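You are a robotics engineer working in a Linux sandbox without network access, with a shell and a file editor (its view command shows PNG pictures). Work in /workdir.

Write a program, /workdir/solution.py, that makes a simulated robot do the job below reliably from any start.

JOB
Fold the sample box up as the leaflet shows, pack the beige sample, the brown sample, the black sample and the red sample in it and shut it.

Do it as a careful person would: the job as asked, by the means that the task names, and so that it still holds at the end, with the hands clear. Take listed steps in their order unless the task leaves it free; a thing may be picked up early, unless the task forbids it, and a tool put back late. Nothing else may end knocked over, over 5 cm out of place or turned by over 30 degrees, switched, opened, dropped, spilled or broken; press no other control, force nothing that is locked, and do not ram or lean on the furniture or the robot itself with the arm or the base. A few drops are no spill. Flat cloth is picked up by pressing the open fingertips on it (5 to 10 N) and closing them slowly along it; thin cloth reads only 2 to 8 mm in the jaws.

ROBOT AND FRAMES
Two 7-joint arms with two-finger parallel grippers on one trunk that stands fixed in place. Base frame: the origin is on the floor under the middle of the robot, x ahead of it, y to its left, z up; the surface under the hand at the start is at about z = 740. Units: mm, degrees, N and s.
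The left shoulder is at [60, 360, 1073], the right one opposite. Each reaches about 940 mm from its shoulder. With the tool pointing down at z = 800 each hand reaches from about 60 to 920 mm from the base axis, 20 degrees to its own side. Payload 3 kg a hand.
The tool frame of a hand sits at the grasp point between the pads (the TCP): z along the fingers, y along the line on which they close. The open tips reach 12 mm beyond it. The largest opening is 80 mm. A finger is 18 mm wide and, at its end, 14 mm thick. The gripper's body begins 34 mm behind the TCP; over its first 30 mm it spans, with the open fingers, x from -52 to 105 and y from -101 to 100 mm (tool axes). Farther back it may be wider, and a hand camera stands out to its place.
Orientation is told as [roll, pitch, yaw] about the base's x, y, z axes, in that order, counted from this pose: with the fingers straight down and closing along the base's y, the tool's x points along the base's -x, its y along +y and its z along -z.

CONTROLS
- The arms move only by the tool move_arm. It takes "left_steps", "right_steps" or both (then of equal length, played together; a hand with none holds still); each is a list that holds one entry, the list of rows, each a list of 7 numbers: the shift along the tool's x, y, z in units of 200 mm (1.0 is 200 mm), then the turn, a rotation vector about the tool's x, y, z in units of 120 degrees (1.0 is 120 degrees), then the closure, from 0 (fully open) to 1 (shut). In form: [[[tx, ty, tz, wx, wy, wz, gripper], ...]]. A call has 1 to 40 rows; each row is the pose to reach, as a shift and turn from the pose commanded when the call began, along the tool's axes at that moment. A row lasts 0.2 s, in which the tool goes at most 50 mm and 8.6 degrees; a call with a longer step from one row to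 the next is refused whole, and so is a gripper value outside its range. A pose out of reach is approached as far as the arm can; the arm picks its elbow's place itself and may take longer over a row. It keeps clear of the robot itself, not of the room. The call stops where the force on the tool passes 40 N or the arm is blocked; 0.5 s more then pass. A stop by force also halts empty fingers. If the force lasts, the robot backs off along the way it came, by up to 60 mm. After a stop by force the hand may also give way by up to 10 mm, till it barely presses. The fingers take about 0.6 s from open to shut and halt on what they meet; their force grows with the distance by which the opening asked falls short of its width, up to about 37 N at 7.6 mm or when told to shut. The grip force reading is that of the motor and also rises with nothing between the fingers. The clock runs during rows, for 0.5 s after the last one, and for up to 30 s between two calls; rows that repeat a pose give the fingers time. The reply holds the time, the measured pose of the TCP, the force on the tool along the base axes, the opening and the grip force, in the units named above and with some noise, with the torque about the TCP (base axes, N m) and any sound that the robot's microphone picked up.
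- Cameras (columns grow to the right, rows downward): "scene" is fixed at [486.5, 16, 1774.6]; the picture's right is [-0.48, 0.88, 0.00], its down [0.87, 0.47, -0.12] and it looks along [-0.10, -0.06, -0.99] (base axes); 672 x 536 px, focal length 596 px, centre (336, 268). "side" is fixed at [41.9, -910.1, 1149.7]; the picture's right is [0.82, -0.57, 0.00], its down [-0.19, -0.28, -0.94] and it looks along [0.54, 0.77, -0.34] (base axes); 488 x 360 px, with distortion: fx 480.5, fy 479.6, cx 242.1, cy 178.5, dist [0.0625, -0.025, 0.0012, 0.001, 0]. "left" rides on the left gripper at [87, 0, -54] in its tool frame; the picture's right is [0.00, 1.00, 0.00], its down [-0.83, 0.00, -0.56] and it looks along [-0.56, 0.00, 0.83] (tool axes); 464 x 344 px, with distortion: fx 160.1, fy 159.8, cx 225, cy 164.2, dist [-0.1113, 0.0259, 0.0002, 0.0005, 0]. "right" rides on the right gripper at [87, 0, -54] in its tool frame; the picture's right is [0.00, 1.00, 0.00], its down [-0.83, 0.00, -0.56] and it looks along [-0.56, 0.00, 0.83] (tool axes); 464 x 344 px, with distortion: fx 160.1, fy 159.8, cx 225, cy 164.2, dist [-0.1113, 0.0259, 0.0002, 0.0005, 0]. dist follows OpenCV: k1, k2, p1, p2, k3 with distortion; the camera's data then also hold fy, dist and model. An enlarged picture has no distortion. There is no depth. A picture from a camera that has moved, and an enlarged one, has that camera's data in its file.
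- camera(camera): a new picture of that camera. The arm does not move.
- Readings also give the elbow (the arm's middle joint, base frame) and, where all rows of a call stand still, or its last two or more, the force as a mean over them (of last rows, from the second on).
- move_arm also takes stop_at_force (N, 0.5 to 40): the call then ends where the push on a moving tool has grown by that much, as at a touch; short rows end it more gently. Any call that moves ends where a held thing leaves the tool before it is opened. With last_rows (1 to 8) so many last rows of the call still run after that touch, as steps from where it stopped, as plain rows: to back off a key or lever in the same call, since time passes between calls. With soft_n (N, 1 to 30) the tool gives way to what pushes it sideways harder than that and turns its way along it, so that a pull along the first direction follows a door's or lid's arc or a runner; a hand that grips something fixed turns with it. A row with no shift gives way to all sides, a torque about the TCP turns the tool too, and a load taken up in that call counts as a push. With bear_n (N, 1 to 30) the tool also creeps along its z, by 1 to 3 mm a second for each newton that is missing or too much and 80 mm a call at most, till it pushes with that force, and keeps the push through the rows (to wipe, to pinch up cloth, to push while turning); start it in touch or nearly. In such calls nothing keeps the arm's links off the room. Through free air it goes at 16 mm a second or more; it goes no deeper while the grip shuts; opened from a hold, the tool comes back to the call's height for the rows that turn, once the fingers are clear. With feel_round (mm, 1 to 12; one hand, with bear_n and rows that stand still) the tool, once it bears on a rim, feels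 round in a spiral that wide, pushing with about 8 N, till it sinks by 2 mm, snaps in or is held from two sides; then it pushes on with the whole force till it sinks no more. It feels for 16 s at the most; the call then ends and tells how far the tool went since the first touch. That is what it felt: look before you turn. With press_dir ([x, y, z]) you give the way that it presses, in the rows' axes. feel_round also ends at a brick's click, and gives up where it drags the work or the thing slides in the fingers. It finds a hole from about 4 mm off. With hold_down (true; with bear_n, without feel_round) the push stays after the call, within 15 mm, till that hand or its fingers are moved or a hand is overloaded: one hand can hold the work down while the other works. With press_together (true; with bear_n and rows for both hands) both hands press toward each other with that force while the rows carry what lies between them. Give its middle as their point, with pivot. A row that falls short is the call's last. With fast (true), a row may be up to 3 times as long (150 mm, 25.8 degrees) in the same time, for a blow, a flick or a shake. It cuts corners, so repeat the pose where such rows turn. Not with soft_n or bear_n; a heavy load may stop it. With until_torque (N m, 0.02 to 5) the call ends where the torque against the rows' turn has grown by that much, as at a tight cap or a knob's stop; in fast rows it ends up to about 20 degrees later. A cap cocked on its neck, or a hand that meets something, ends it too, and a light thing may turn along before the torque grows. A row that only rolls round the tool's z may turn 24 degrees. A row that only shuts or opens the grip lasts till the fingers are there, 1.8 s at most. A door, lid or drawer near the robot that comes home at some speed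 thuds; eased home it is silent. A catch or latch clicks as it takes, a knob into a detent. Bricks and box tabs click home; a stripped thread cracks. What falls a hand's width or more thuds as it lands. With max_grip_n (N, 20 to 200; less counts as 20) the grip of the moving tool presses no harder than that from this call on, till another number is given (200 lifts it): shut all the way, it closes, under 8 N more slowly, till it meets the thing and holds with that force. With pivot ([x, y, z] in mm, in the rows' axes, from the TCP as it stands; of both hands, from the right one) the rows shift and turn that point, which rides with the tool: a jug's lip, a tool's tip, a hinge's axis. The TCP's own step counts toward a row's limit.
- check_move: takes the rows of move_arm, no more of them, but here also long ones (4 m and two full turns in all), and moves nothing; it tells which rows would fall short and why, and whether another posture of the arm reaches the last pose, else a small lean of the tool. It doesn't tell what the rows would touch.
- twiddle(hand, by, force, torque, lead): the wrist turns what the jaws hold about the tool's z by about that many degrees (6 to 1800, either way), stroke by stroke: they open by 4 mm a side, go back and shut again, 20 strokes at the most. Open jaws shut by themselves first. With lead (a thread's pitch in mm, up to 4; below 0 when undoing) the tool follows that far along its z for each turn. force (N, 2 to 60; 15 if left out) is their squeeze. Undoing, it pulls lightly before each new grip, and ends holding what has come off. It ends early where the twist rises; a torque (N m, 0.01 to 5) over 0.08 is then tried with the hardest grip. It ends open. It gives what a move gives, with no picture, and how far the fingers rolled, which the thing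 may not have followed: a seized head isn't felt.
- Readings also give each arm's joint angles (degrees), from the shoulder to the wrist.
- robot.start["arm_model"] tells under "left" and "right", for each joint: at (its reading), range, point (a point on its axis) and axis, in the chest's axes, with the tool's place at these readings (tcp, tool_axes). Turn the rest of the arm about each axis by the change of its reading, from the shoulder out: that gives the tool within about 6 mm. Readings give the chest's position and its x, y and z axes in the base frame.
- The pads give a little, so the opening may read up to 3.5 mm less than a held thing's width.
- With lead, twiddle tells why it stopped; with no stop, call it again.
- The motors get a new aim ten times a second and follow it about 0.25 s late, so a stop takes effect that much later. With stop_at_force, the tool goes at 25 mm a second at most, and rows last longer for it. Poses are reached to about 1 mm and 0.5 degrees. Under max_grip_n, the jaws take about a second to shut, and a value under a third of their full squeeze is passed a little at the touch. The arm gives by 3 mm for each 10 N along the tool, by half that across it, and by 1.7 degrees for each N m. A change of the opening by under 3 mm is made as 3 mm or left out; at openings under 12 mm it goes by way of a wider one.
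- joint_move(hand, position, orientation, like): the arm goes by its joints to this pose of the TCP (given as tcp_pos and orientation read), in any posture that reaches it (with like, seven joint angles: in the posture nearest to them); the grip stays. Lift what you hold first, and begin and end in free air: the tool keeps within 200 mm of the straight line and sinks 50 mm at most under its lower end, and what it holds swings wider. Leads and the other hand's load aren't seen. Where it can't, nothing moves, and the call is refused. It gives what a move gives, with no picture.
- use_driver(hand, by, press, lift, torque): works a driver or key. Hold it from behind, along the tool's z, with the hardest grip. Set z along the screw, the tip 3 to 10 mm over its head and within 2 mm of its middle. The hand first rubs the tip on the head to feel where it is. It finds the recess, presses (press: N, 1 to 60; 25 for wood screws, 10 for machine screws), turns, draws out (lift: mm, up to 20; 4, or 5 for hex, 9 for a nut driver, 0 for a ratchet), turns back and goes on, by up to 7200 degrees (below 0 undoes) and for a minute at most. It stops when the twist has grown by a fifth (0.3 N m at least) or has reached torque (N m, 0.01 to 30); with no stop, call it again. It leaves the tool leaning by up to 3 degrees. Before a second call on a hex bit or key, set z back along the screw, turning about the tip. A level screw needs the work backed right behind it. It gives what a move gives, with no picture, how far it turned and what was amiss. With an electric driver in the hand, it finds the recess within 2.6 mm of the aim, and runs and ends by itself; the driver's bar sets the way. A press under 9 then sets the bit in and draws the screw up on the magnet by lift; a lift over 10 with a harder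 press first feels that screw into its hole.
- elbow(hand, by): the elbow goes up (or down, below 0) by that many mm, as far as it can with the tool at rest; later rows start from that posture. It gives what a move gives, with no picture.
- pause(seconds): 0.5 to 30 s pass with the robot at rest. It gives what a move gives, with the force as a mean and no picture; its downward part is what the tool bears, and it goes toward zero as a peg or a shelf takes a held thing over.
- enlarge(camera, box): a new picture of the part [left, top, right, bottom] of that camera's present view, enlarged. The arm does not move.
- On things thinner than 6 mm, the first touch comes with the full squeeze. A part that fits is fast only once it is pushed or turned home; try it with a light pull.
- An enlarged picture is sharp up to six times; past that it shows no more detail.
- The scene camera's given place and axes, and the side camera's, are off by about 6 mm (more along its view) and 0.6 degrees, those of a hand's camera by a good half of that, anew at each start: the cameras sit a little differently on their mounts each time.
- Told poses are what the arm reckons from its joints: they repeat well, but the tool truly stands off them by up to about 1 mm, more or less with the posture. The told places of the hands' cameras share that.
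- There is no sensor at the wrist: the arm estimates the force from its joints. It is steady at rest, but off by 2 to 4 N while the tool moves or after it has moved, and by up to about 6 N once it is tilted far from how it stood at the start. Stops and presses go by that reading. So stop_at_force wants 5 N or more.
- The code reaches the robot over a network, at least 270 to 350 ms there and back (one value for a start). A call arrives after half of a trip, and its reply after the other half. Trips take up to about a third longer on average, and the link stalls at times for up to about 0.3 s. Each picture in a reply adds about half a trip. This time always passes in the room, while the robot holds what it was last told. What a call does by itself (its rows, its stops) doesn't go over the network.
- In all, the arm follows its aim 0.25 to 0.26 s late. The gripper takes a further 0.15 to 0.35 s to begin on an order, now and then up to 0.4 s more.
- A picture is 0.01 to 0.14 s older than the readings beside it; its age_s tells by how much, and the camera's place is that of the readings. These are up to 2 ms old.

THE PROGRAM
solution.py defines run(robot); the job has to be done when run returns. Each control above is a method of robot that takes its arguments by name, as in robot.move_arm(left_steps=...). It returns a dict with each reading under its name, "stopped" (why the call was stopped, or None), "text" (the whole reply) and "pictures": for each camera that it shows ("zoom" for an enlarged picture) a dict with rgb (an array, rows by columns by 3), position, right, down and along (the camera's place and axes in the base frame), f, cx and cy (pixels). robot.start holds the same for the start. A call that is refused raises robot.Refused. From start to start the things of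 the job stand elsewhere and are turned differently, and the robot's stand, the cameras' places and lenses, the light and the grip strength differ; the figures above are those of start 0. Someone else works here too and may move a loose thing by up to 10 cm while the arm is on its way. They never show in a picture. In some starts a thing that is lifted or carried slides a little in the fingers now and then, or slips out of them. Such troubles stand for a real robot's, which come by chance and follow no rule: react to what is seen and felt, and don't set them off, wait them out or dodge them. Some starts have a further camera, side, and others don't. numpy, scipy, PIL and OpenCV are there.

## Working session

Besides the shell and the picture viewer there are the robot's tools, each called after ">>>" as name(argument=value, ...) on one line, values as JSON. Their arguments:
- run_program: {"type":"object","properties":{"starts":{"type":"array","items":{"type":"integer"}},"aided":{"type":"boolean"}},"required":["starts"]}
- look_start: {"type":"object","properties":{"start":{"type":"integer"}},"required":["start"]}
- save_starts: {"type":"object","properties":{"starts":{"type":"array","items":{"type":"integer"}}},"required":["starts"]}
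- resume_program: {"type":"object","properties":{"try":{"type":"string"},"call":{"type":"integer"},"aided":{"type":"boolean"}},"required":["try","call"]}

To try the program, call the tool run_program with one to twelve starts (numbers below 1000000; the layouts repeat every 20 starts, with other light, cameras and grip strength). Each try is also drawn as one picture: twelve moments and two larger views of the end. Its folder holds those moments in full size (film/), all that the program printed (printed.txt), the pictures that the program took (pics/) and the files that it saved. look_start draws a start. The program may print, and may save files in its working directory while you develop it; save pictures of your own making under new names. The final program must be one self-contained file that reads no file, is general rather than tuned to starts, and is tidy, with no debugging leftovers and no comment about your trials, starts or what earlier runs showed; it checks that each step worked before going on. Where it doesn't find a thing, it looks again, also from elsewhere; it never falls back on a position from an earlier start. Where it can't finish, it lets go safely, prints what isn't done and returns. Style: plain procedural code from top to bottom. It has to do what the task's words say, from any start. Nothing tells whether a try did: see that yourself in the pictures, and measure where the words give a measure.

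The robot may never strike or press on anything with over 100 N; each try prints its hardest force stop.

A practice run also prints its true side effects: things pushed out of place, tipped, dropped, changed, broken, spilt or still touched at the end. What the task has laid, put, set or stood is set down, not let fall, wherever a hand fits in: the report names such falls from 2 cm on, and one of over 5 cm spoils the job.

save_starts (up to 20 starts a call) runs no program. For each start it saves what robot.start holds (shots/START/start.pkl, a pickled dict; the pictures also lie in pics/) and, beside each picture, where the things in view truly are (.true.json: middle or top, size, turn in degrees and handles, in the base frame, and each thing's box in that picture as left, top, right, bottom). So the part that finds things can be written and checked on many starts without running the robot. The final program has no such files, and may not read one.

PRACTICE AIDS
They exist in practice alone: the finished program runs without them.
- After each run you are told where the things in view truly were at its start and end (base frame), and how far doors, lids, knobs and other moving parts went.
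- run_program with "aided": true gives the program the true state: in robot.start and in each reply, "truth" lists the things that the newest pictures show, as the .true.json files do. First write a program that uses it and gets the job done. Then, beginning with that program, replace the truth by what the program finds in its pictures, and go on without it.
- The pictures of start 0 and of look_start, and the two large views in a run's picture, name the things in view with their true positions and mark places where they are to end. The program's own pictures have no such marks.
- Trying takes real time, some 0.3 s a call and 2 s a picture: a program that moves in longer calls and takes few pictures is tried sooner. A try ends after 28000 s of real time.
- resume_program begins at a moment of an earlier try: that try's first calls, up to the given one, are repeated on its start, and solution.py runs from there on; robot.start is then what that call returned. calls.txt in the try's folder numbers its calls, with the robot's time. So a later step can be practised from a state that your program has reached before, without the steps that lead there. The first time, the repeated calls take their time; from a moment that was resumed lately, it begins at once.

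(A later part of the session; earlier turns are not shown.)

```bash
cd /workdir && cp solution.py backup/solution_077.py && rm -rf /tmp/dev_077 && cp -r dev /tmp/dev_077 && sed -n 1,520p solution.py
```

```text
"""Fold the sample box, pack the four samples in it and shut it.

Places on the box are given in its own frame: the origin lies on the table under the middle of its
floor, Y points to the front wall (the robot's left) and X away from the robot.  Lengths are in mm,
angles in degrees.  A hand's pose is (TCP position, tool axes, opening) in the base frame.
"""
from types import SimpleNamespace

import cv2
import numpy as np
from scipy.optimize import least_squares, linear_sum_assignment
from scipy.spatial.transform import Rotation

HANDS = ("left", "right")
COLOURS = ("beige", "brown", "black", "red")
TABLE = 740.0
UP = np.array([0.0, 0.0, 1.0])
FINGERS_DOWN = np.diag([-1.0, 1.0, -1.0])
SHOULDER = {"left": np.array([60.0, 360.0]), "right": np.array([60.0, -360.0])}
SAMPLE = (66.0, 45.0, 18.0)
CARD = 2.6
TRAY = (-86.6, -80.0), (86.6, 78.0)
HOLD_FORCE = 28.0
GRIP_HEIGHT = 4.0
HAND_OUTLINE = [(-106, 0, 0), (55, 0, 0), (-32, -103, 0), (32, -103, 0), (-32, 103, 0), (32, 103, 0)]
WORK_X, WORK_Y = 520.0, -20.0
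BASE = (0.0, 0.0, 0.0)

# The panels of the blank, parents first: parent, a point on the hinge, the way the panel points
# from its hinge, and its outline.  A name ending in + or - is the far or the near one of a pair.
# The floor and the back wall both count their bend from the table, so that either can lie on it.
PANELS = {}
for name, parent, hinge, way, half in (
        ("floor", None, (0, -81.6), (0, 1), [(86.6, -81.6), (86.6, 81.6)]),
        ("front wall", "floor", (0, 81.6), (0, 1), [(88.2, 81.6), (88.2, 128.5)]),
        ("wall top", "front wall", (0, 128.5), (0, 1), [(84, 128.5), (84, 135.3)]),
        ("inner wall", "wall top", (0, 135.3), (0, 1), [(83.5, 135.3), (80.3, 180.4)]),
        ("back wall", None, (0, -81.6), (0, -1), [(86.2, -128.6), (86.2, -81.6)]),
        ("lid", "back wall", (0, -128.6), (0, -1), [(81.8, -281.7), (81.8, -128.6)]),
        ("flap", "lid", (0, -281.7), (0, -1), [(65.3, -319.8), (77, -281.7)])):
    PANELS[name] = (parent, hinge, way, half + [(-x, y) for x, y in half[::-1]])
for sign, end in ((1, "+"), (-1, "-")):
    for name, parent, hinge, way, outline in (
            ("side", "floor", (86.6, 0), (1, 0), [(86.6, -78.2), (133.4, -78.2), (133.4, 78.2), (86.6, 78.2)]),
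            ("back ear", "side" + end, (0, -78.2), (0, -1),
             [(89.7, -132), (121, -132), (131.3, -112.5), (131.3, -78.2), (89.7, -78.2)]),
            ("front ear", "side" + end, (0, 78.2), (0, 1),
             [(89.7, 78.2), (131.3, 78.2), (131.3, 118), (121, 137.8), (89.7, 137.8)]),
            ("tab", "inner wall", (0, 180.4), (0, 1), [(30, 180.4), (64, 180.4), (62, 183.6), (32, 183.6)]),
            ("wing", "lid", (81.8, 0), (1, 0),
             [(81.8, -275), (120.3, -258.5), (120.3, -176.5), (112.5, -160.5), (103, -146.5), (93, -137.5),
              (81.8, -134)])):
        PANELS[name + end] = (parent, (sign * hinge[0], hinge[1]), (sign * way[0], way[1]),
                              [(sign * x, y) for x, y in outline][::sign])
LID_PANELS = {"back wall", "lid", "flap", "wing+", "wing-"}
SLANT = 36.0    # the bend that the back wall's crease keeps by itself

# What the program knows at the moment; run() fills it in.
S = SimpleNamespace()


class Hitch(Exception):
    """A step went wrong; it may be tried again."""


class Lost(Hitch):
    """The box is not where it was looked for."""


class GiveUp(Exception):
    """A step failed and could not be put right."""


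def sin(degrees):
    return np.sin(np.radians(degrees))


def cos(degrees):
    return np.cos(np.radians(degrees))


def turn(axis, degrees):
    return Rotation.from_rotvec(np.radians(degrees) * np.asarray(axis, float)).as_matrix()


def wrap(degrees, lowest=-180.0, span=360.0):
    return (degrees - lowest) % span + lowest


def place(points, frame):
    """Points of a frame (x, y, yaw) that lies on the table, in the base frame."""
    return np.asarray(points, float) @ turn(UP, frame[2]).T + [frame[0], frame[1], TABLE]


def within(points, frame):
    """Points of the base frame, in a frame (x, y, yaw) that lies on the table."""
    return (np.asarray(points, float) - [frame[0], frame[1], TABLE]) @ turn(UP, frame[2])


def grid(xs, ys, z=0.0):
    x, y = np.meshgrid(xs, ys, indexing="ij")
    return np.stack([x, y, np.full(x.shape, float(z))], -1)


# ---------------------------------------------------------------- moving the hands

def lean(yaw, to_front=0.0, to_far=0.0):
    """A hand that points down, turned by yaw (at 0 it closes along Y, its camera toward -X), with its
    wrist leaning toward +Y and toward +X."""
    return turn([1, 0, 0], -to_front) @ turn([0, 1, 0], to_far) @ turn(UP, yaw)


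def at(tip, attitude, opening=0.0, frame=None):
    """The pose that has the middle of the fingertips at a point of the box's frame, or of another."""
    frame = S.box if frame is None else frame
    axes = turn(UP, frame[2]) @ attitude @ FINGERS_DOWN
    return place(tip, frame) - 12 * axes[:, 2], axes, opening


def measured(hand, reading=None):
    reading = reading or S.reading
    axes = Rotation.from_euler("xyz", reading[hand + "_orientation"], degrees=True).as_matrix() @ FINGERS_DOWN
    return np.array(reading[hand + "_tcp_pos"], float), axes, reading[hand + "_gripper_width"]


def tip_of(hand):
    position, axes, _ = measured(hand)
    return within(position + 12 * axes[:, 2], S.box)


def width(hand):
    return S.reading[hand + "_gripper_width"]


def force(hand):
    return np.array(S.reading[hand + "_ft_force"], float)


def aim_where_it_is(hand):
    S.aim[hand] = (*measured(hand)[:2], S.aim[hand][2])


def shifted(hand, by=(0, 0, 0), opening=None):
    position, axes, now = S.aim[hand]
    return position + by, axes, now if opening is None else opening


def raised(hand, height, opening=None):
    """The hand's pose, lifted till its tips are at least that high."""
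    return shifted(hand, UP * max(0.0, TABLE + height + 12 - S.aim[hand][0][2]), opening)


def turn_between(a, b):
    return Rotation.from_matrix(a[1].T @ b[1]).as_rotvec(degrees=True)


def play(ways, step=45.0, rest=0, may_stop=False, **options):
    """Takes each named hand through its poses, in rows of at most step mm, and keeps it at the last one
    for rest rows.  Returns why the robot stopped, if it did; a stop that wasn't asked for is a hitch."""
    ways = {hand: [S.aim[hand], *(way if isinstance(way, list) else [way])] for hand, way in ways.items()}
    rows = {hand: [] for hand in ways}
    for leg in range(1, max(map(len, ways.values()))):
        ends = {hand: (way[min(leg, len(way)) - 1], way[min(leg, len(way) - 1)]) for hand, way in ways.items()}
        count = int(np.ceil(max(max(np.linalg.norm(b[0] - a[0]) / step, np.linalg.norm(turn_between(a, b)) / 8, 1)
                                for a, b in ends.values())))
        for hand, (a, b) in ends.items():
            rows[hand] += [(a[0] + (b[0] - a[0]) * share, a[1] @ turn(turn_between(a, b), share),
                            a[2] + (b[2] - a[2]) * share) for share in np.arange(1, count + 1) / count]
    for hand in ways:
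        rows[hand] += rows[hand][-1:] * rest
        S.holds.pop(hand, None)
    for first in range(0, len(rows[hand]), 40):
        steps = {hand + "_steps": [[[*map(float, (row[0] - S.aim[hand][0]) @ S.aim[hand][1] / 200),
                                     *map(float, turn_between(S.aim[hand], row) / 120),
                                     float(np.clip(1 - row[2] / 80, 0, 1))] for row in rows[hand][first:first + 40]]]
                 for hand in ways}
        S.reading = S.robot.move_arm(**steps, **options)
        stopped = S.reading["stopped"]
        S.clicks += S.reading["text"].count("click")
        for hand in ways:
            S.aim[hand] = rows[hand][first:first + 40][-1]
            if "out of reach" in S.reading["text"] and np.linalg.norm(measured(hand)[0] - S.aim[hand][0]) > 12:
                stopped = stopped or f"the {hand} hand does not reach"
            if stopped or "bear_n" in options:
                aim_where_it_is(hand)
        if stopped:
            break
    if stopped and "passed its limit" in stopped:
        for hand in HANDS:
            aim_where_it_is(hand)
        for hand, spot in list(S.holds.items()):
            press_down(hand, spot)
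    if stopped and not may_stop:
        raise Hitch(stopped)
    return stopped


def move(hand, way, step=45.0, **options):
    return play({hand: way}, step, **options)


def move_both(left, right, step=45.0, **options):
    return play({"left": left, "right": right}, step, **options)


def feel(hand, way, step, newtons):
    """A move that ends at a touch; tells whether it did."""
    return bool(move(hand, way, step, may_stop=True, stop_at_force=newtons))


def push_through(hand, poses, step, rest):
    """Reaches one pose after the other, going on where snapping card has stopped the robot."""
    for pose in poses:
        if all(move(hand, pose, step, rest=rest, may_stop=True) for _ in range(3)):
            raise Hitch("the hand is blocked")


def settle(hand, way, step=45.0):
    """A move that ends at rest in free air, where the reading can correct the aim."""
    move(hand, way, step, rest=2)
    aim_where_it_is(hand)


def wait(seconds):
    S.reading = S.robot.pause(seconds=seconds)


def set_opening(hand, opening):
    move(hand, shifted(hand, opening=opening))


def swing(hand, pose, flare=100, droop=35):
    """Goes to a pose in free air by the joints, into a posture with the upper arm flared outward and
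    drooping by about these angles, or straight there if the robot finds no such way."""
    position, axes, opening = pose
    mirror = -1 if hand == "left" else 1
    out = position[:2] - SHOULDER[hand]
    bearing = mirror * np.degrees(np.arctan2(out[1], out[0]))
    yaw = wrap(mirror * np.degrees(np.arctan2(-axes[1, 0], -axes[0, 0])), -110)
    for flare in (flare, flare - 40, flare - 80):
        posture = [bearing - 0.7 * flare, droop, flare, 120, -0.7 * flare, droop, bearing - yaw + 0.6 * flare]
        try:
            S.reading = S.robot.joint_move(
                hand=hand, position=[float(v) for v in position], like=[float(v) for v in posture],
                orientation=Rotation.from_matrix(axes @ FINGERS_DOWN).as_euler("xyz", degrees=True).tolist())
            break
        except S.robot.Refused:
            continue
    else:
        move(hand, pose, rest=2)
    aim_where_it_is(hand)
    if S.reading["stopped"]:
        raise Hitch(S.reading["stopped"])
    if abs(opening - S.aim[hand][2]) > 1:
        set_opening(hand, opening)


def press_down(hand, spot, ease=(0, 0, 0)):
    """Bears on the card and keeps that push while the other hand works."""
    down = (-UP @ S.aim[hand][1]).tolist()
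    move(hand, shifted(hand, ease), rest=3, bear_n=HOLD_FORCE, hold_down=True, press_dir=down)
    S.holds[hand] = spot


def withdraw(hand):
    """Takes a hand off the work and to its waiting place on its own side."""
    if 2 < width(hand) < 25 and S.aim[hand][2] < 1:
        set_opening(hand, 34)
    height = 230 if S.bends["floor"] or S.bends["back wall"] else 130
    if tip_of(hand)[2] < height - 30:
        move(hand, shifted(hand, -40 * S.aim[hand][1][:, 2]), rest=1, may_stop=True)
        aim_where_it_is(hand)
    position, axes, opening = raised(hand, height)
    waiting = np.array([np.clip(S.box[0], 470, 560), 320 if hand == "left" else -420, position[2]])
    if np.linalg.norm(waiting - S.aim[hand][0]) > 15:
        move(hand, [(position, axes, opening), (waiting, axes, opening)], may_stop=True)
        aim_where_it_is(hand)


def withdraw_both():
    """The hand that holds the card goes last; that is the left one, unless the right one presses on it."""
    for hand in HANDS if "right" in S.holds else HANDS[::-1]:
        withdraw(hand)


def attempt(what, step, *arguments):
    """Runs a step till it works, clearing the hands after each hitch."""
    for _ in range(5):
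        try:
            return step(*arguments)
        except Hitch as hitch:
            print(f"{what}: {hitch}")
            withdraw_both()
            if isinstance(hitch, Lost):
                locate_from_above()
                withdraw("left")
    raise GiveUp(f"could not {what}")


# ---------------------------------------------------------------- pictures

FOCAL, CENTRE, VIEW_SIZE = 160.0, np.array([250.0, 180.0]), (500, 290)
CARD_WARMTH = 0.36      # log(red / blue) of the card, over that of the table
CARD_BLOOM = 0.45       # pixels by which the bright card looks larger than it is


def project(view, points, error=None):
    """Pixels of base-frame points; error is the camera's shift and turn off its told place."""
    error = S.camera_error[view.hand] if error is None else error
    seen = ((points - view.position) @ view.axes.T - error[:3]) @ turn(error[3:], 1.0)
    return CENTRE + FOCAL * seen[..., :2] / np.maximum(seen[..., 2:], 5.0)


def on_table(eye, points):
    """Where the lines of sight through these points meet the plane of the table."""
    return eye + (points - eye) * (eye[2] - TABLE) / np.maximum(eye[2] - points[..., 2:], 20)


def pick(image, pixels):
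    pixels = pixels.astype(np.float32)
    return cv2.remap(image, pixels[..., 0], pixels[..., 1], cv2.INTER_LINEAR)


def paint(mask, pixels, value=1):
    cv2.fillConvexPoly(mask, cv2.convexHull(np.round(pixels * 8).astype(np.int32)), value, shift=3)


def hand_parts(pose, holding):
    """The corners of boxes that enclose a hand: both fingers and what they hold first, then the body, camera
    and wrist."""
    position, axes, opening = pose
    inner = opening / 2 - 3
    boxes = [((-13, 13), (s * inner, s * (inner + 26)), (-34, 15)) for s in (1, -1)]
    if holding:
        boxes.append(((-28, 28), (-inner, inner), (-8, 22)))
    boxes += [((-35, 35), (-105, 105), (-160, -32)), ((-55, 108), (-20, 20), (-115, -32)),
              ((-70, 70), (-70, 70), (-330, -160))]
    return [np.array(np.meshgrid(*box)).reshape(3, -1).T @ axes.T + position for box in boxes]


def make_view(hand, picture, reading, holding=False):
    """A hand's picture without distortion, as log colours, with the hands masked out."""
    lens = np.array([[picture["f"], 0, picture["cx"]], [0, picture.get("fy", picture["f"]), picture["cy"]], [0, 0, 1]])
    ideal = np.array([[FOCAL, 0, CENTRE[0]], [0, FOCAL, CENTRE[1]], [0, 0, 1]])
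    pixels = cv2.initUndistortRectifyMap(lens, np.array(picture.get("dist", [0.0] * 5), float), None, ideal,
                                         VIEW_SIZE, cv2.CV_32FC2)[0]
    rgb = np.asarray(picture["rgb"], np.float32)
    view = SimpleNamespace(hand=hand, position=np.array(picture["position"], float),
                           axes=np.array([picture[k] for k in ("right", "down", "along")], float),
                           colour=np.log(pick(rgb, pixels) + 8))
    view.warmth = view.colour[..., 0] - view.colour[..., 2]
    valid = (pick(np.ones(rgb.shape[:2], np.float32), pixels) > 0.99).astype(np.uint8)
    for other in HANDS:
        for part in hand_parts(measured(other, reading), holding and other == hand)[:-3 if other == hand else None]:
            paint(valid, project(view, part), 0)
    view.valid = cv2.erode(valid, np.ones((5, 5), np.uint8), borderValue=0).astype(np.float32)
    return view


def look(hand):
    reply = S.robot.camera(camera=hand)
    return make_view(hand, reply["pictures"][hand], S.reading, width(hand) > S.aim[hand][2] + 30)


def chroma(colour):
    return colour[..., :1] - colour[..., 1:]


def table_tint(views):
    """The commonest chroma in the middle of the table, as one camera shows it."""
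    patch = grid(np.arange(540, 700, 4), np.arange(-480, 400, 4), TABLE)
    found = []
    for view in views:
        pixels = project(view, patch)
        found.append(chroma(pick(view.colour, pixels))[pick(view.valid, pixels) > 0.99])
    found = np.vstack(found)
    found = found[found[:, 1] < np.percentile(found[:, 1], 20) + CARD_WARMTH / 3]
    return np.median(found, 0)


def cardness(view):
    """+1 where the picture shows card, -1 where it shows something cooler, 0 where it shows nothing."""
    return np.clip((view.warmth - S.tint[view.hand][1]) / CARD_WARMTH * 4 - 1.8, -1, 1) * view.valid


# ---------------------------------------------------------------- finding the box

def rim_points(outline):
    """Points along an outline and their outward normals."""
    points, normals = [], []
    for a, b in zip(outline, outline[1:] + outline[:1]):
        a, b = np.array([*a, 0.0]), np.array([*b, 0.0])
        length = np.linalg.norm(b - a)
        for share in np.linspace(0, 1, int(length / 5) + 3)[1:-1]:
            points.append(a + share * (b - a))
            normals.append(np.cross(b - a, UP) / length)
    return np.array(points), np.array(normals)


RIMS = {name: rim_points(panel[3]) for name, panel in PANELS.items()}
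CORNERS = {name: np.array([(x, y, z) for x, y in panel[3] for z in (-CARD / 2, CARD / 2)])
           for name, panel in PANELS.items()}


def panel_frames(frame, bends):
    """For each panel, the turn and shift that take it from the flat blank to its place."""
    frames = {None: (turn(UP, frame[2]), np.array([frame[0], frame[1], TABLE + CARD / 2]))}
    for name, (parent, hinge, way, _) in PANELS.items():
        axes, origin = frames[parent]
        if bends.get(name):
            bent = turn([way[1], -way[0], 0], bends[name])
            hinge = np.array([*hinge, 0.0])
            axes, origin = axes @ bent, origin + axes @ (hinge - bent @ hinge)
        frames[name] = axes, origin
    return frames


def silhouette(view, frame, bends, names=PANELS):
    mask = np.zeros(VIEW_SIZE[::-1], np.uint8)
    frames = panel_frames(frame, bends)
    for name in names:
        paint(mask, project(view, CORNERS[name] @ frames[name][0].T + frames[name][1]))
    return mask.astype(np.float32)


def match_outline(view, frame, bends, reach, springy=()):
    """Pairs points on the box's expected outline with the edges of card seen within reach of them.
    The springy panels, whose angles are only roughly known, take no part, and beyond the table's edge
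    the outline need not show."""
    frames = panel_frames(frame, bends)
    mask = silhouette(view, frame, bends)
    valid = view.valid * (1 - cv2.dilate(silhouette(view, frame, bends, springy), np.ones((7, 7))))
    steps = np.arange(-reach - 1.5, reach + 1.6, 0.25)
    matches, expected = [], 0
    for name, (points, normals) in RIMS.items():
        axes, origin = frames[name]
        sight = (view.position - origin) @ axes - points
        points = points - np.outer(np.sign(sight[:, 2]) * np.sign((sight * normals).sum(1)), UP) * CARD / 2
        pixels = project(view, points @ axes.T + origin)
        along = project(view, (points + np.cross(UP, normals)) @ axes.T + origin) - pixels
        out = along[:, ::-1] * [1, -1] / (np.linalg.norm(along, axis=1, keepdims=True) + 1e-9)
        ends = pixels[:, None] + out[:, None] * np.array([[-3], [3]])
        sides = pick(mask, ends)
        out *= np.sign(sides[:, :1] - sides[:, 1:])
        usable = (np.abs(sides[:, 0] - sides[:, 1]) > 0.9) & (pick(valid, ends).min(1) > 0.99)
        usable &= pick(mask, pixels[:, None] + 1.5 * out[:, None])[:, 0] < 0.7
        if not usable.any():
            continue
        points, pixels, out = points[usable], pixels[usable], out[usable]
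        line = pixels[:, None] + out[:, None] * steps[:, None]
        profile = cv2.blur(np.minimum(pick(view.warmth, line), S.tint[view.hand][1] + CARD_WARMTH), (5, 1))
        drop = (profile[:, :-8] - profile[:, 8:]) * (pick(view.valid, line)[:, 4:-4] > 0.99)
        drop *= drop == cv2.dilate(drop, np.ones((1, 7)))
        offsets = steps[4:-4][(drop * (1 - 0.3 * np.abs(steps[4:-4]) / reach)).argmax(1)]
        found = (drop.max(1) > CARD_WARMTH / 5) & (np.abs(offsets) <= reach)
        backdrop = on_table(view.position, points @ axes.T + origin)
        expected += (found | (room(S.to_edge, backdrop) > 0)).sum()
        matches.append((name, points[found], (pixels + out * (offsets[:, None] - CARD_BLOOM))[found], out[found]))
    return matches, expected


def fit_box(views, frame, cameras=(), slant=None, reaches=(9, 5, 3, 2.5)):
    """Fits the box's place to the outlines in the views, and with it the errors of the named cameras, or the slant
    of one panel, which is given with a first guess.  While the floor slants, the back wall lies flat, and the
    other way round."""
    start = np.r_[frame, slant[1] if slant else 0.0, np.zeros(6 * len(cameras))]
    doubt = np.r_[5, 5, 1.5, 5, [2, 2, 4, 0.2, 0.2, 0.2] * len(cameras)]

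    def bends(values):
        if not slant:
            return S.bends
        lying = {} if PANELS[slant[0]][0] else {"floor": 0.0, "back wall": 0.0}
        return {**S.bends, **lying, slant[0]: wrap(values[3])}

    def misses(values):
        frames, errors = panel_frames(values[:3], bends(values)), dict(zip(cameras, values[4:].reshape(-1, 6)))
        result = [(values - start) / doubt * 0.6]
        for view, (matches, _) in zip(views, matched):
            if matches:
                points = np.vstack([p @ frames[name][0].T + frames[name][1] for name, p, _, _ in matches])
                seen, out = (np.vstack([match[k] for match in matches]) for k in (2, 3))
                result.append(((project(view, points, errors.get(view.hand)) - seen) * out).sum(1))
        return np.concatenate(result)

    values = start
    for reach in reaches:
        matched = [match_outline(view, values[:3], bends(values), reach, S.springy) for view in views]
        values = least_squares(misses, values, loss="cauchy", f_scale=reach / 4, x_scale=doubt, max_nfev=12).x
        S.camera_error.update(zip(cameras, values[4:].reshape(-1, 6)))
    hits = int((np.abs(misses(values)[len(values):]) < 1.8).sum())
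    expected = sum(count for _, count in matched)
    return SimpleNamespace(frame=values[:3], bends=bends(values), hits=hits, expected=expected,
                           share=hits / max(1, expected))


def fit_slant(view, panels):
    """The best fit with one of these panels at whatever slant the view shows."""
    fits = [fit_box([view], S.box, slant=(panel, angle)) for panel in panels for angle in (5, 20, 35, 50, 65)]
    return max(fits, key=lambda fit: 2 * fit.hits - fit.expected)


def search_box(view, frame, span, yaws):
    """The place within span of the given one where the box's outline fits the card in the view best."""
    step, shifts = 4.0, int(span / 4)
    near = grid(*[np.arange(-110, 111) * step] * 2) + [frame[0], frame[1], TABLE]
    wide = grid(*[np.arange(-110 - shifts, 111 + shifts) * step] * 2) + [frame[0], frame[1], TABLE]
    seen = pick(cardness(view), project(view, wide))
    best = -np.inf, frame
    for yaw in yaws:
        frames = panel_frames((frame[0], frame[1], yaw), S.bends)
        shape = np.zeros(near.shape[:2], np.uint8)
        for name in PANELS:
            cast = on_table(view.position, CORNERS[name] @ frames[name][0].T + frames[name][1])
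            paint(shape, (cast - near[0, 0])[:, 1::-1] / step)
        shape = shape.astype(np.float32)
        score = cv2.matchTemplate(seen, shape - cv2.GaussianBlur(shape, (0, 0), 4), cv2.TM_CCORR)
        i, j = np.unravel_index(score.argmax(), score.shape)
        if score[i, j] > best[0]:
            best = score[i, j], np.array([frame[0] + (i - shifts) * step, frame[1] + (j - shifts) * step, yaw])
    return best[1]
```

>>> run_program(starts=[205,201,200,213,209,207,208,210,211,214,219,202])

```text
start 205: the program ran to its end; ended at 944 s after 436 calls; force stops 2, the hardest at 43 N; side effects: none; picture: runs/077_start205/film.png
truly, at the start (base frame, mm): sample box middle [388.0, -197.0, 741.0], turned 174.0 degrees; sample middle [542.0, 206.0, 749.0], turned 38.0 degrees; sample box inside top [388.0, -199.0, 743.0], turned 174.0 degrees; sample middle [336.0, 262.0, 749.0], turned 175.0 degrees; sample middle [448.0, 137.0, 749.0], turned 74.0 degrees; sample middle [356.0, 118.0, 749.0], turned -160.0 degrees; leaflet middle [706.0, -83.0, 873.0], turned -83.0 degrees; sample box left side middle [498.0, -209.0, 741.0], turned to 0.0 degrees (shut 90.0, open 0.0); sample box left front ear middle [509.0, -102.0, 741.0], turned to -0.0 degrees (shut 90.0, open 0.0); sample box left back ear middle [486.0, -313.0, 741.0], turned to 0.0 degrees (shut 90.0, open 0.0); sample box front wall middle [400.0, -92.0, 741.0], turned to -0.0 degrees (shut 90.0, open 0.0); sample box wall top middle [403.0, -66.0, 741.0], turned to -0.0 degrees (shut 90.0, open 0.0); sample box inner wall middle [406.0, -39.0, 741.0], turned to 0.0 degrees (shut 90.0, open 0.0); sample box back wall middle [377.0, -302.0, 741.0], turned to -0.0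 degrees (shut 90.0, open 0.0); sample box left lid wing middle [465.0, -415.0, 741.0], turned to 0.0 degrees (shut 90.0, open 0.0); sample box lid middle [366.0, -401.0, 741.0], turned to 0.0 degrees (shut 90.0, open 0.0)
truly, at the end (base frame, mm): sample box middle [368.0, 7.0, 741.0], turned 179.0 degrees; sample middle [314.0, 17.0, 752.0], turned 89.0 degrees; sample box inside top [368.0, 6.0, 743.0], turned 179.0 degrees; sample middle [368.0, 15.0, 752.0], turned -92.0 degrees; sample middle [420.0, 13.0, 752.0], turned 90.0 degrees; sample middle [366.0, -45.0, 752.0], turned 179.0 degrees; sample box wall top middle [370.0, 86.0, 789.0], turned to 80.6 degrees (shut 90.0, open 0.0); sample box left front ear middle [427.0, 85.0, 765.0], turned to 89.6 degrees (shut 90.0, open 0.0); sample box front wall middle [370.0, 89.0, 765.0], turned to 89.5 degrees (shut 90.0, open 0.0); sample box inner wall middle [370.0, 82.0, 766.0], turned to 98.4 degrees (shut 90.0, open 0.0); sample box lid flap middle [370.0, 78.0, 763.0], turned to 84.9 degrees (shut 90.0, open 0.0); sample box right front ear middle [312.0, 87.0, 765.0], turned to 89.6 degrees (shut 90.0, open 0.0); sample box left side middle [455.0, 5.0, 765.0], turned to 89.7 degrees (shut 90.0, open 0.0); sample box left lid wing middle [449.0, 1.0, 767.0], turned to 91.5 degrees (shut 90.0, open 0.0); sample box lid middle [368.0, 0.0, 785.0], turned to 94.8 degrees (shut 90.0, open 0.0); sample box left back ear middle [426.0, -72.0, 765.0], turned to 89.4 degrees (shut 90.0, open 0.0)
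truly, parts that move: sample box left side turns from 90 (shut) to 0 (open) degrees: 0 at the start, 0 to 153.5 on the way, 89.7 at the end; sample box left front ear turns from 90 (shut) to 0 (open) degrees: -0 at the start, -53.9 to 158 on the way, 89.6 at the end; sample box left back ear turns from 90 (shut) to 0 (open) degrees: 0 at the start, -54.9 to 158.4 on the way, 89.4 at the end; sample box front wall turns from 90 (shut) to 0 (open) degrees: -0 at the start, -0 to 90.6 on the way, 89.5 at the end; sample box wall top turns from 90 (shut) to 0 (open) degrees: -0 at the start, -0.5 to 97.6 on the way, 80.6 at the end; sample box inner wall turns from 90 (shut) to 0 (open) degrees: 0 at the start, 0 to 109.4 on the way, 98.4 at the end; sample box back wall turns from 90 (shut) to 0 (open) degrees: -0 at the start, -0 to 90.6 on the way, 87.5 at the end; sample box left lid wing turns from 90 (shut) to 0 (open) degrees: 0 at the start, 0 to 155.8 on the way, 91.5 at the end
pack the beige sample: the sample slipped out of the fingers
The box is folded, packed and shut.

start 201: the program ran to its end; ended at 976 s after 441 calls; force stops 5, the hardest at 44 N; side effects: none; picture: runs/077_start201/film.png
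truly, at the start (base frame, mm): sample box middle [358.0, -285.0, 741.0], turned -177.0 degrees; sample middle [443.0, -17.0, 749.0], turned -157.0 degrees; sample box inside top [359.0, -286.0, 743.0], turned -177.0 degrees; sample middle [361.0, 87.0, 749.0], turned -63.0 degrees; sample middle [345.0, 220.0, 749.0], turned 116.0 degrees; sample middle [609.0, 140.0, 749.0], turned 37.0 degrees; sample box left back ear middle [473.0, -384.0, 741.0], turned to 0.0 degrees (shut 90.0, open 0.0); sample box left side middle [469.0, -280.0, 741.0], turned to 0.0 degrees (shut 90.0, open 0.0); sample box left lid wing middle [468.0, -488.0, 741.0], turned to 0.0 degrees (shut 90.0, open 0.0); leaflet middle [734.0, -181.0, 873.0], turned -90.0 degrees; sample box back wall middle [363.0, -390.0, 741.0], turned to -0.0 degrees (shut 90.0, open 0.0); sample box lid middle [368.0, -490.0, 741.0], turned to 0.0 degrees (shut 90.0, open 0.0); sample box left front ear middle [463.0, -172.0, 741.0], turned to -0.0 degrees (shut 90.0, open 0.0); sample box lid flap middle [373.0, -585.0, 741.0], turned to 0.0 degrees (shut 90.0, open 0.0); sample box front wall middle [353.0, -180.0, 741.0], turned to -0.0 degrees (shut 90.0, open 0.0); sample box right back ear middle [254.0, -395.0, 741.0], turned to 0.0 degrees (shut 90.0, open 0.0)
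truly, at the end (base frame, mm): sample box middle [402.0, -14.0, 741.0], turned -180.0 degrees; sample middle [348.0, -7.0, 752.0], turned -90.0 degrees; sample box inside top [402.0, -16.0, 743.0], turned -180.0 degrees; sample middle [403.0, -6.0, 752.0], turned -90.0 degrees; sample middle [456.0, -6.0, 752.0], turned 91.0 degrees; sample middle [402.0, -66.0, 752.0], turned 0.0 degrees; sample box wall top middle [401.0, 64.0, 789.0], turned to 81.1 degrees (shut 90.0, open 0.0); sample box left front ear middle [459.0, 64.0, 765.0], turned to 89.6 degrees (shut 90.0, open 0.0); sample box front wall middle [401.0, 68.0, 765.0], turned to 89.5 degrees (shut 90.0, open 0.0); sample box inner wall middle [402.0, 61.0, 766.0], turned to 97.9 degrees (shut 90.0, open 0.0); sample box lid flap middle [402.0, 56.0, 771.0], turned to 87.4 degrees (shut 90.0, open 0.0); sample box right front ear middle [344.0, 64.0, 765.0], turned to 89.6 degrees (shut 90.0, open 0.0); leaflet middle [734.0, -181.0, 873.0], turned -90.0 degrees; sample box left back ear middle [462.0, -92.0, 765.0], turned to 89.4 degrees (shut 90.0, open 0.0); sample box back wall middle [402.0, -97.0, 765.0], turned to 87.2 degrees (shut 90.0, open 0.0); sample box lid middle [402.0, -21.0, 789.0], turned to 92.1 degrees (shut 90.0, open 0.0)
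truly, parts that move: sample box left back ear turns from 90 (shut) to 0 (open) degrees: 0 at the start, -62 to 159.5 on the way, 89.4 at the end; sample box left side turns from 90 (shut) to 0 (open) degrees: 0 at the start, 0 to 155.7 on the way, 89.8 at the end; sample box left lid wing turns from 90 (shut) to 0 (open) degrees: 0 at the start, 0 to 155.5 on the way, 91.7 at the end; sample box back wall turns from 90 (shut) to 0 (open) degrees: -0 at the start, -0 to 90.6 on the way, 87.2 at the end; sample box lid turns from 90 (shut) to 0 (open) degrees: 0 at the start, -0.7 to 93 on the way, 92.1 at the end; sample box left front ear turns from 90 (shut) to 0 (open) degrees: -0 at the start, -62 to 155.8 on the way, 89.6 at the end; sample box lid flap turns from 90 (shut) to 0 (open) degrees: 0 at the start, 0 to 135.4 on the way, 87.4 at the end; sample box front wall turns from 90 (shut) to 0 (open) degrees: -0 at the start, -0 to 91.1 on the way, 89.5 at the end
The box is folded, packed and shut.

start 200: the program ran to its end; ended at 1049 s after 470 calls; force stops 4, the hardest at 40 N; side effects: none; picture: runs/077_start200/film.png
truly, at the start (base frame, mm): sample box middle [405.0, -167.0, 741.0], turned -169.0 degrees; sample middle [653.0, 170.0, 749.0], turned -1.0 degrees; sample box inside top [406.0, -168.0, 743.0], turned -169.0 degrees; sample middle [431.0, 159.0, 749.0], turned -92.0 degrees; sample middle [575.0, 78.0, 749.0], turned 35.0 degrees; sample middle [629.0, -69.0, 749.0], turned -152.0 degrees; sample box left side middle [513.0, -145.0, 741.0], turned to 0.0 degrees (shut 90.0, open 0.0); sample box left back ear middle [533.0, -248.0, 741.0], turned to 0.0 degrees (shut 90.0, open 0.0); sample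 box back wall middle [426.0, -270.0, 741.0], turned to -0.0 degrees (shut 90.0, open 0.0); sample box left front ear middle [492.0, -40.0, 741.0], turned to -0.0 degrees (shut 90.0, open 0.0); sample box front wall middle [385.0, -64.0, 741.0], turned to -0.0 degrees (shut 90.0, open 0.0); sample box left lid wing middle [544.0, -352.0, 741.0], turned to 0.0 degrees (shut 90.0, open 0.0); sample box lid middle [445.0, -368.0, 741.0], turned to 0.0 degrees (shut 90.0, open 0.0); sample box wall top middle [380.0, -37.0, 741.0], turned to -0.0 degrees (shut 90.0, open 0.0); sample box right side middle [297.0, -188.0, 741.0], turned to 0.0 degrees (shut 90.0, open 0.0); sample box right back ear middle [318.0, -291.0, 741.0], turned to 0.0 degrees (shut 90.0, open 0.0)
truly, at the end (base frame, mm): sample box middle [417.0, -10.0, 741.0], turned -179.0 degrees; sample middle [362.0, -3.0, 752.0], turned 91.0 degrees; sample box inside top [417.0, -12.0, 743.0], turned -179.0 degrees; sample middle [418.0, -1.0, 752.0], turned -89.0 degrees; sample middle [469.0, -1.0, 752.0], turned 91.0 degrees; sample middle [418.0, -60.0, 752.0], turned -180.0 degrees; leaflet middle [727.0, -374.0, 873.0], turned -98.0 degrees; sample box wall top middle [417.0, 68.0, 789.0], turned to 87.6 degrees (shut 90.0, open 0.0); sample box left front ear middle [474.0, 69.0, 765.0], turned to 89.6 degrees (shut 90.0, open 0.0); sample box front wall middle [417.0, 72.0, 765.0], turned to 89.4 degrees (shut 90.0, open 0.0); sample box inner wall middle [417.0, 65.0, 766.0], turned to 91.5 degrees (shut 90.0, open 0.0); sample box lid flap middle [417.0, 60.0, 768.0], turned to 86.4 degrees (shut 90.0, open 0.0); sample box right front ear middle [359.0, 68.0, 765.0], turned to 89.6 degrees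 (shut 90.0, open 0.0); sample box lid middle [418.0, -17.0, 788.0], turned to 93.3 degrees (shut 90.0, open 0.0); sample box left side middle [504.0, -9.0, 765.0], turned to 89.8 degrees (shut 90.0, open 0.0); sample box left lid wing middle [499.0, -13.0, 770.0], turned to 90.9 degrees (shut 90.0, open 0.0)
truly, parts that move: sample box left side turns from 90 (shut) to 0 (open) degrees: 0 at the start, 0 to 154.9 on the way, 89.8 at the end; sample box left back ear turns from 90 (shut) to 0 (open) degrees: 0 at the start, -59.2 to 159.9 on the way, 89.4 at the end; sample box back wall turns from 90 (shut) to 0 (open) degrees: -0 at the start, -0 to 90.7 on the way, 87.3 at the end; sample box left front ear turns from 90 (shut) to 0 (open) degrees: -0 at the start, -59.3 to 156.9 on the way, 89.6 at the end; sample box front wall turns from 90 (shut) to 0 (open) degrees: -0 at the start, -0 to 90.7 on the way, 89.4 at the end; sample box left lid wing turns from 90 (shut) to 0 (open) degrees: 0 at the start, 0 to 154.4 on the way, 90.9 at the end; sample box lid turns from 90 (shut) to 0 (open) degrees: 0 at the start, -0.8 to 93.6 on the way, 93.3 at the end; sample box wall top turns from 90 (shut) to 0 (open) degrees: -0 at the start, -0.5 to 98 on the way, 87.6 at the end
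fold a side up: stopped (right hand): the force on the tool passed its limit at 40 N (the readings are from after the stop) (hand on the other arm); the commanded pose is now the measured one
fold the flap: stopped in row 5 (right hand): the force on the tool passed its limit at 40 N (the readings are from after the stop); the commanded pose is now the measured one
The box is folded, packed and shut.

start 213: the program ran to its end; ended at 920 s after 429 calls; force stops 4, the hardest at 40 N; side effects: none; picture: runs/077_start213/film.png
truly, at the start (base frame, mm): sample box middle [531.0, -254.0, 741.0], turned -177.0 degrees; sample middle [401.0, 0.0, 749.0], turned 82.0 degrees; sample box inside top [532.0, -256.0, 743.0], turned -177.0 degrees; sample middle [296.0, -169.0, 749.0], turned -83.0 degrees; sample middle [512.0, 185.0, 749.0], turned 21.0 degrees; sample middle [522.0, 97.0, 749.0], turned 40.0 degrees; sample box right side middle [421.0, -259.0, 741.0], turned to 0.0 degrees (shut 90.0, open 0.0); sample box back wall middle [536.0, -359.0, 741.0], turned to -0.0 degrees (shut 90.0, open 0.0); sample box right back ear middle [426.0, -363.0, 741.0], turned to 0.0 degrees (shut 90.0, open 0.0); sample box inner wall middle [524.0, -95.0, 741.0], turned to 0.0 degrees (shut 90.0, open 0.0); sample box front wall middle [527.0, -149.0, 741.0], turned to -0.0 degrees (shut 90.0, open 0.0); sample box wall top middle [525.0, -122.0, 741.0], turned to -0.0 degrees (shut 90.0, open 0.0); sample box right front ear middle [417.0, -152.0, 741.0], turned to -0.0 degrees (shut 90.0, open 0.0); sample box left side middle [642.0, -249.0, 741.0], turned to 0.0 degrees (shut 90.0, open 0.0); sample box left back ear middle [646.0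, -353.0, 741.0], turned to 0.0 degrees (shut 90.0, open 0.0); sample box lid middle [541.0, -459.0, 741.0], turned to 0.0 degrees (shut 90.0, open 0.0)
truly, at the end (base frame, mm): sample box middle [431.0, -17.0, 741.0], turned 179.0 degrees; sample middle [379.0, -7.0, 752.0], turned 89.0 degrees; sample box inside top [431.0, -18.0, 743.0], turned 179.0 degrees; sample middle [431.0, -8.0, 752.0], turned -91.0 degrees; sample middle [486.0, -9.0, 752.0], turned 89.0 degrees; sample middle [430.0, -68.0, 752.0], turned -1.0 degrees; sample box wall top middle [432.0, 62.0, 789.0], turned to 86.7 degrees (shut 90.0, open 0.0); sample box front wall middle [432.0, 65.0, 765.0], turned to 89.4 degrees (shut 90.0, open 0.0); sample box left front ear middle [490.0, 61.0, 765.0], turned to 89.6 degrees (shut 90.0, open 0.0); sample box lid flap middle [432.0, 54.0, 773.0], turned to 87.9 degrees (shut 90.0, open 0.0); sample box inner wall middle [432.0, 58.0, 766.0], turned to 92.4 degrees (shut 90.0, open 0.0); sample box right front ear middle [375.0, 62.0, 765.0], turned to 89.6 degrees (shut 90.0, open 0.0); leaflet middle [794.0, -260.0, 873.0], turned -77.0 degrees; sample box back wall middle [430.0, -99.0, 765.0], turned to 87.2 degrees (shut 90.0, open 0.0); sample box lid middle [431.0, -24.0, 790.0], turned to 91.4 degrees (shut 90.0, open 0.0); sample box left back ear middle [491.0, -96.0, 765.0], turned to 89.4 degrees (shut 90.0, open 0.0)
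truly, parts that move: sample box right side turns from 90 (shut) to 0 (open) degrees: 0 at the start, 0 to 154 on the way, 89.7 at the end; sample box back wall turns from 90 (shut) to 0 (open) degrees: -0 at the start, -0 to 90.6 on the way, 87.2 at the end; sample box right back ear turns from 90 (shut) to 0 (open) degrees: 0 at the start, -56.6 to 155.9 on the way, 89.4 at the end; sample box inner wall turns from 90 (shut) to 0 (open) degrees: 0 at the start, 0 to 110.6 on the way, 92.4 at the end; sample box front wall turns from 90 (shut) to 0 (open) degrees: -0 at the start, -0 to 91.7 on the way, 89.4 at the end; sample box wall top turns from 90 (shut) to 0 (open) degrees: -0 at the start, -0.5 to 97.3 on the way, 86.7 at the end; sample box right front ear turns from 90 (shut) to 0 (open) degrees: -0 at the start, -56.6 to 155.8 on the way, 89.6 at the end; sample box left side turns from 90 (shut) to 0 (open) degrees: 0 at the start, 0 to 147.2 on the way, 89.4 at the end
The box is folded, packed and shut.

start 209: the program ran to its end; ended at 926 s after 450 calls; force stops 6, the hardest at 43 N; side effects: none; picture: runs/077_start209/film.png
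truly, at the start (base frame, mm): sample box middle [447.0, -174.0, 741.0], turned 151.0 degrees; sample middle [339.0, 335.0, 749.0], turned 143.0 degrees; sample box inside top [446.0, -176.0, 743.0], turned 151.0 degrees; sample middle [493.0, 144.0, 749.0], turned 112.0 degrees; sample middle [498.0, 252.0, 749.0], turned -22.0 degrees; sample middle [353.0, 159.0, 749.0], turned 95.0 degrees; leaflet middle [791.0, -28.0, 873.0], turned -100.0 degrees; sample box left front ear middle [595.0, -133.0, 741.0], turned to -0.0 degrees (shut 90.0, open 0.0); sample box left side middle [543.0, -228.0, 741.0], turned to 0.0 degrees (shut 90.0, open 0.0); sample box front wall middle [498.0, -82.0, 741.0], turned to -0.0 degrees (shut 90.0, open 0.0); sample box wall top middle [511.0, -59.0, 741.0], turned to -0.0 degrees (shut 90.0, open 0.0); sample box inner wall middle [523.0, -35.0, 741.0], turned to 0.0 degrees (shut 90.0, open 0.0); sample box left back ear middle [493.0, -319.0, 741.0], turned to 0.0 degrees (shut 90.0, open 0.0); sample box back wall middle [396.0, -267.0, 741.0], turned to -0.0 degrees (shut 90.0, open 0.0); sample box right front ear middle [402.0, -27.0, 741.0], turned to -0.0 degrees (shut 90.0, open 0.0); sample box right side middle [350.0, -121.0, 741.0], turned to 0.0 degrees (shut 90.0, open 0.0)
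truly, at the end (base frame, mm): sample box middle [432.0, -15.0, 741.0], turned 177.0 degrees; sample middle [381.0, -4.0, 752.0], turned -93.0 degrees; sample box inside top [432.0, -16.0, 743.0], turned 177.0 degrees; sample middle [434.0, -6.0, 752.0], turned 86.0 degrees; sample middle [488.0, -9.0, 752.0], turned 87.0 degrees; sample middle [431.0, -66.0, 752.0], turned -2.0 degrees; sample box wall top middle [437.0, 64.0, 789.0], turned to 82.1 degrees (shut 90.0, open 0.0); sample box front wall middle [437.0, 67.0, 765.0], turned to 89.4 degrees (shut 90.0, open 0.0); sample box left front ear middle [494.0, 61.0, 765.0], turned to 89.6 degrees (shut 90.0, open 0.0); sample box inner wall middle [436.0, 60.0, 766.0], turned to 96.9 degrees (shut 90.0, open 0.0); sample box lid flap middle [436.0, 56.0, 771.0], turned to 87.5 degrees (shut 90.0, open 0.0); sample box right front ear middle [379.0, 67.0, 765.0], turned to 89.6 degrees (shut 90.0, open 0.0); sample box lid middle [432.0, -22.0, 790.0], turned to 92.0 degrees (shut 90.0, open 0.0); sample box left back ear middle [488.0, -96.0, 765.0], turned to 89.4 degrees (shut 90.0, open 0.0); sample box back wall middle [428.0, -97.0, 765.0], turned to 87.2 degrees (shut 90.0, open 0.0); sample box left lid wing middle [514.0, -23.0, 771.0], turned to 90.8 degrees (shut 90.0, open 0.0)
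truly, parts that move: sample box left front ear turns from 90 (shut) to 0 (open) degrees: -0 at the start, -41.7 to 159 on the way, 89.6 at the end; sample box left side turns from 90 (shut) to 0 (open) degrees: 0 at the start, 0 to 150 on the way, 89.5 at the end; sample box front wall turns from 90 (shut) to 0 (open) degrees: -0 at the start, -0 to 91 on the way, 89.4 at the end; sample box wall top turns from 90 (shut) to 0 (open) degrees: -0 at the start, -0.4 to 97.5 on the way, 82.1 at the end; sample box inner wall turns from 90 (shut) to 0 (open) degrees: 0 at the start, 0 to 108.7 on the way, 96.9 at the end; sample box left back ear turns from 90 (shut) to 0 (open) degrees: 0 at the start, -41.7 to 155.9 on the way, 89.4 at the end; sample box back wall turns from 90 (shut) to 0 (open) degrees: -0 at the start, -0 to 90.6 on the way, 87.2 at the end; sample box right front ear turns from 90 (shut) to 0 (open) degrees: -0 at the start, -57.9 to 154.4 on the way, 89.6 at the end
The box is folded, packed and shut.

start 207: the program ran to its end; ended at 898 s after 401 calls; force stops 0; side effects: none; picture: runs/077_start207/film.png
truly, at the start (base frame, mm): sample box middle [410.0, -145.0, 741.0], turned 168.0 degrees; sample middle [483.0, 100.0, 749.0], turned -15.0 degrees; sample box inside top [410.0, -147.0, 743.0], turned 168.0 degrees; sample middle [392.0, 235.0, 749.0], turned -33.0 degrees; sample middle [588.0, 62.0, 749.0], turned -95.0 degrees; sample middle [612.0, 272.0, 749.0], turned -58.0 degrees; leaflet middle [780.0, -41.0, 873.0], turned -92.0 degrees; sample box left side middle [518.0, -168.0, 741.0], turned to 0.0 degrees (shut 90.0, open 0.0); sample box left front ear middle [541.0, -63.0, 741.0],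 turned to -0.0 degrees (shut 90.0, open 0.0); sample box left back ear middle [495.0, -271.0, 741.0], turned to 0.0 degrees (shut 90.0, open 0.0); sample box front wall middle [433.0, -42.0, 741.0], turned to -0.0 degrees (shut 90.0, open 0.0); sample box wall top middle [439.0, -16.0, 741.0], turned to -0.0 degrees (shut 90.0, open 0.0); sample box inner wall middle [444.0, 10.0, 741.0], turned to 0.0 degrees (shut 90.0, open 0.0); sample box back wall middle [388.0, -248.0, 741.0], turned to -0.0 degrees (shut 90.0, open 0.0); sample box left lid wing middle [463.0, -370.0, 741.0], turned to 0.0 degrees (shut 90.0, open 0.0); sample box right side middle [303.0, -121.0, 741.0], turned to 0.0 degrees (shut 90.0, open 0.0)
truly, at the end (base frame, mm): sample box middle [437.0, -18.0, 741.0], turned 178.0 degrees; sample middle [387.0, -8.0, 752.0], turned 88.0 degrees; sample box inside top [437.0, -20.0, 743.0], turned 178.0 degrees; sample middle [440.0, -10.0, 752.0], turned 88.0 degrees; sample middle [492.0, -12.0, 752.0], turned -93.0 degrees; sample middle [437.0, -70.0, 752.0], turned 179.0 degrees; sample box wall top middle [440.0, 60.0, 789.0], turned to 86.8 degrees (shut 90.0, open 0.0); sample box front wall middle [440.0, 64.0, 765.0], turned to 89.4 degrees (shut 90.0, open 0.0); sample box left front ear middle [497.0, 58.0, 765.0], turned to 89.6 degrees (shut 90.0, open 0.0); sample box lid flap middle [440.0, 52.0, 771.0], turned to 87.5 degrees (shut 90.0, open 0.0); sample box inner wall middle [440.0, 57.0, 766.0], turned to 92.3 degrees (shut 90.0, open 0.0); sample box right front ear middle [383.0, 62.0, 765.0], turned to 89.6 degrees (shut 90.0, open 0.0); sample box back wall middle [434.0, -101.0, 765.0], turned to 87.2 degrees (shut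 90.0, open 0.0); sample box left back ear middle [495.0, -99.0, 765.0], turned to 89.4 degrees (shut 90.0, open 0.0); sample box lid middle [437.0, -25.0, 790.0], turned to 92.0 degrees (shut 90.0, open 0.0); sample box left lid wing middle [519.0, -25.0, 771.0], turned to 91.4 degrees (shut 90.0, open 0.0)
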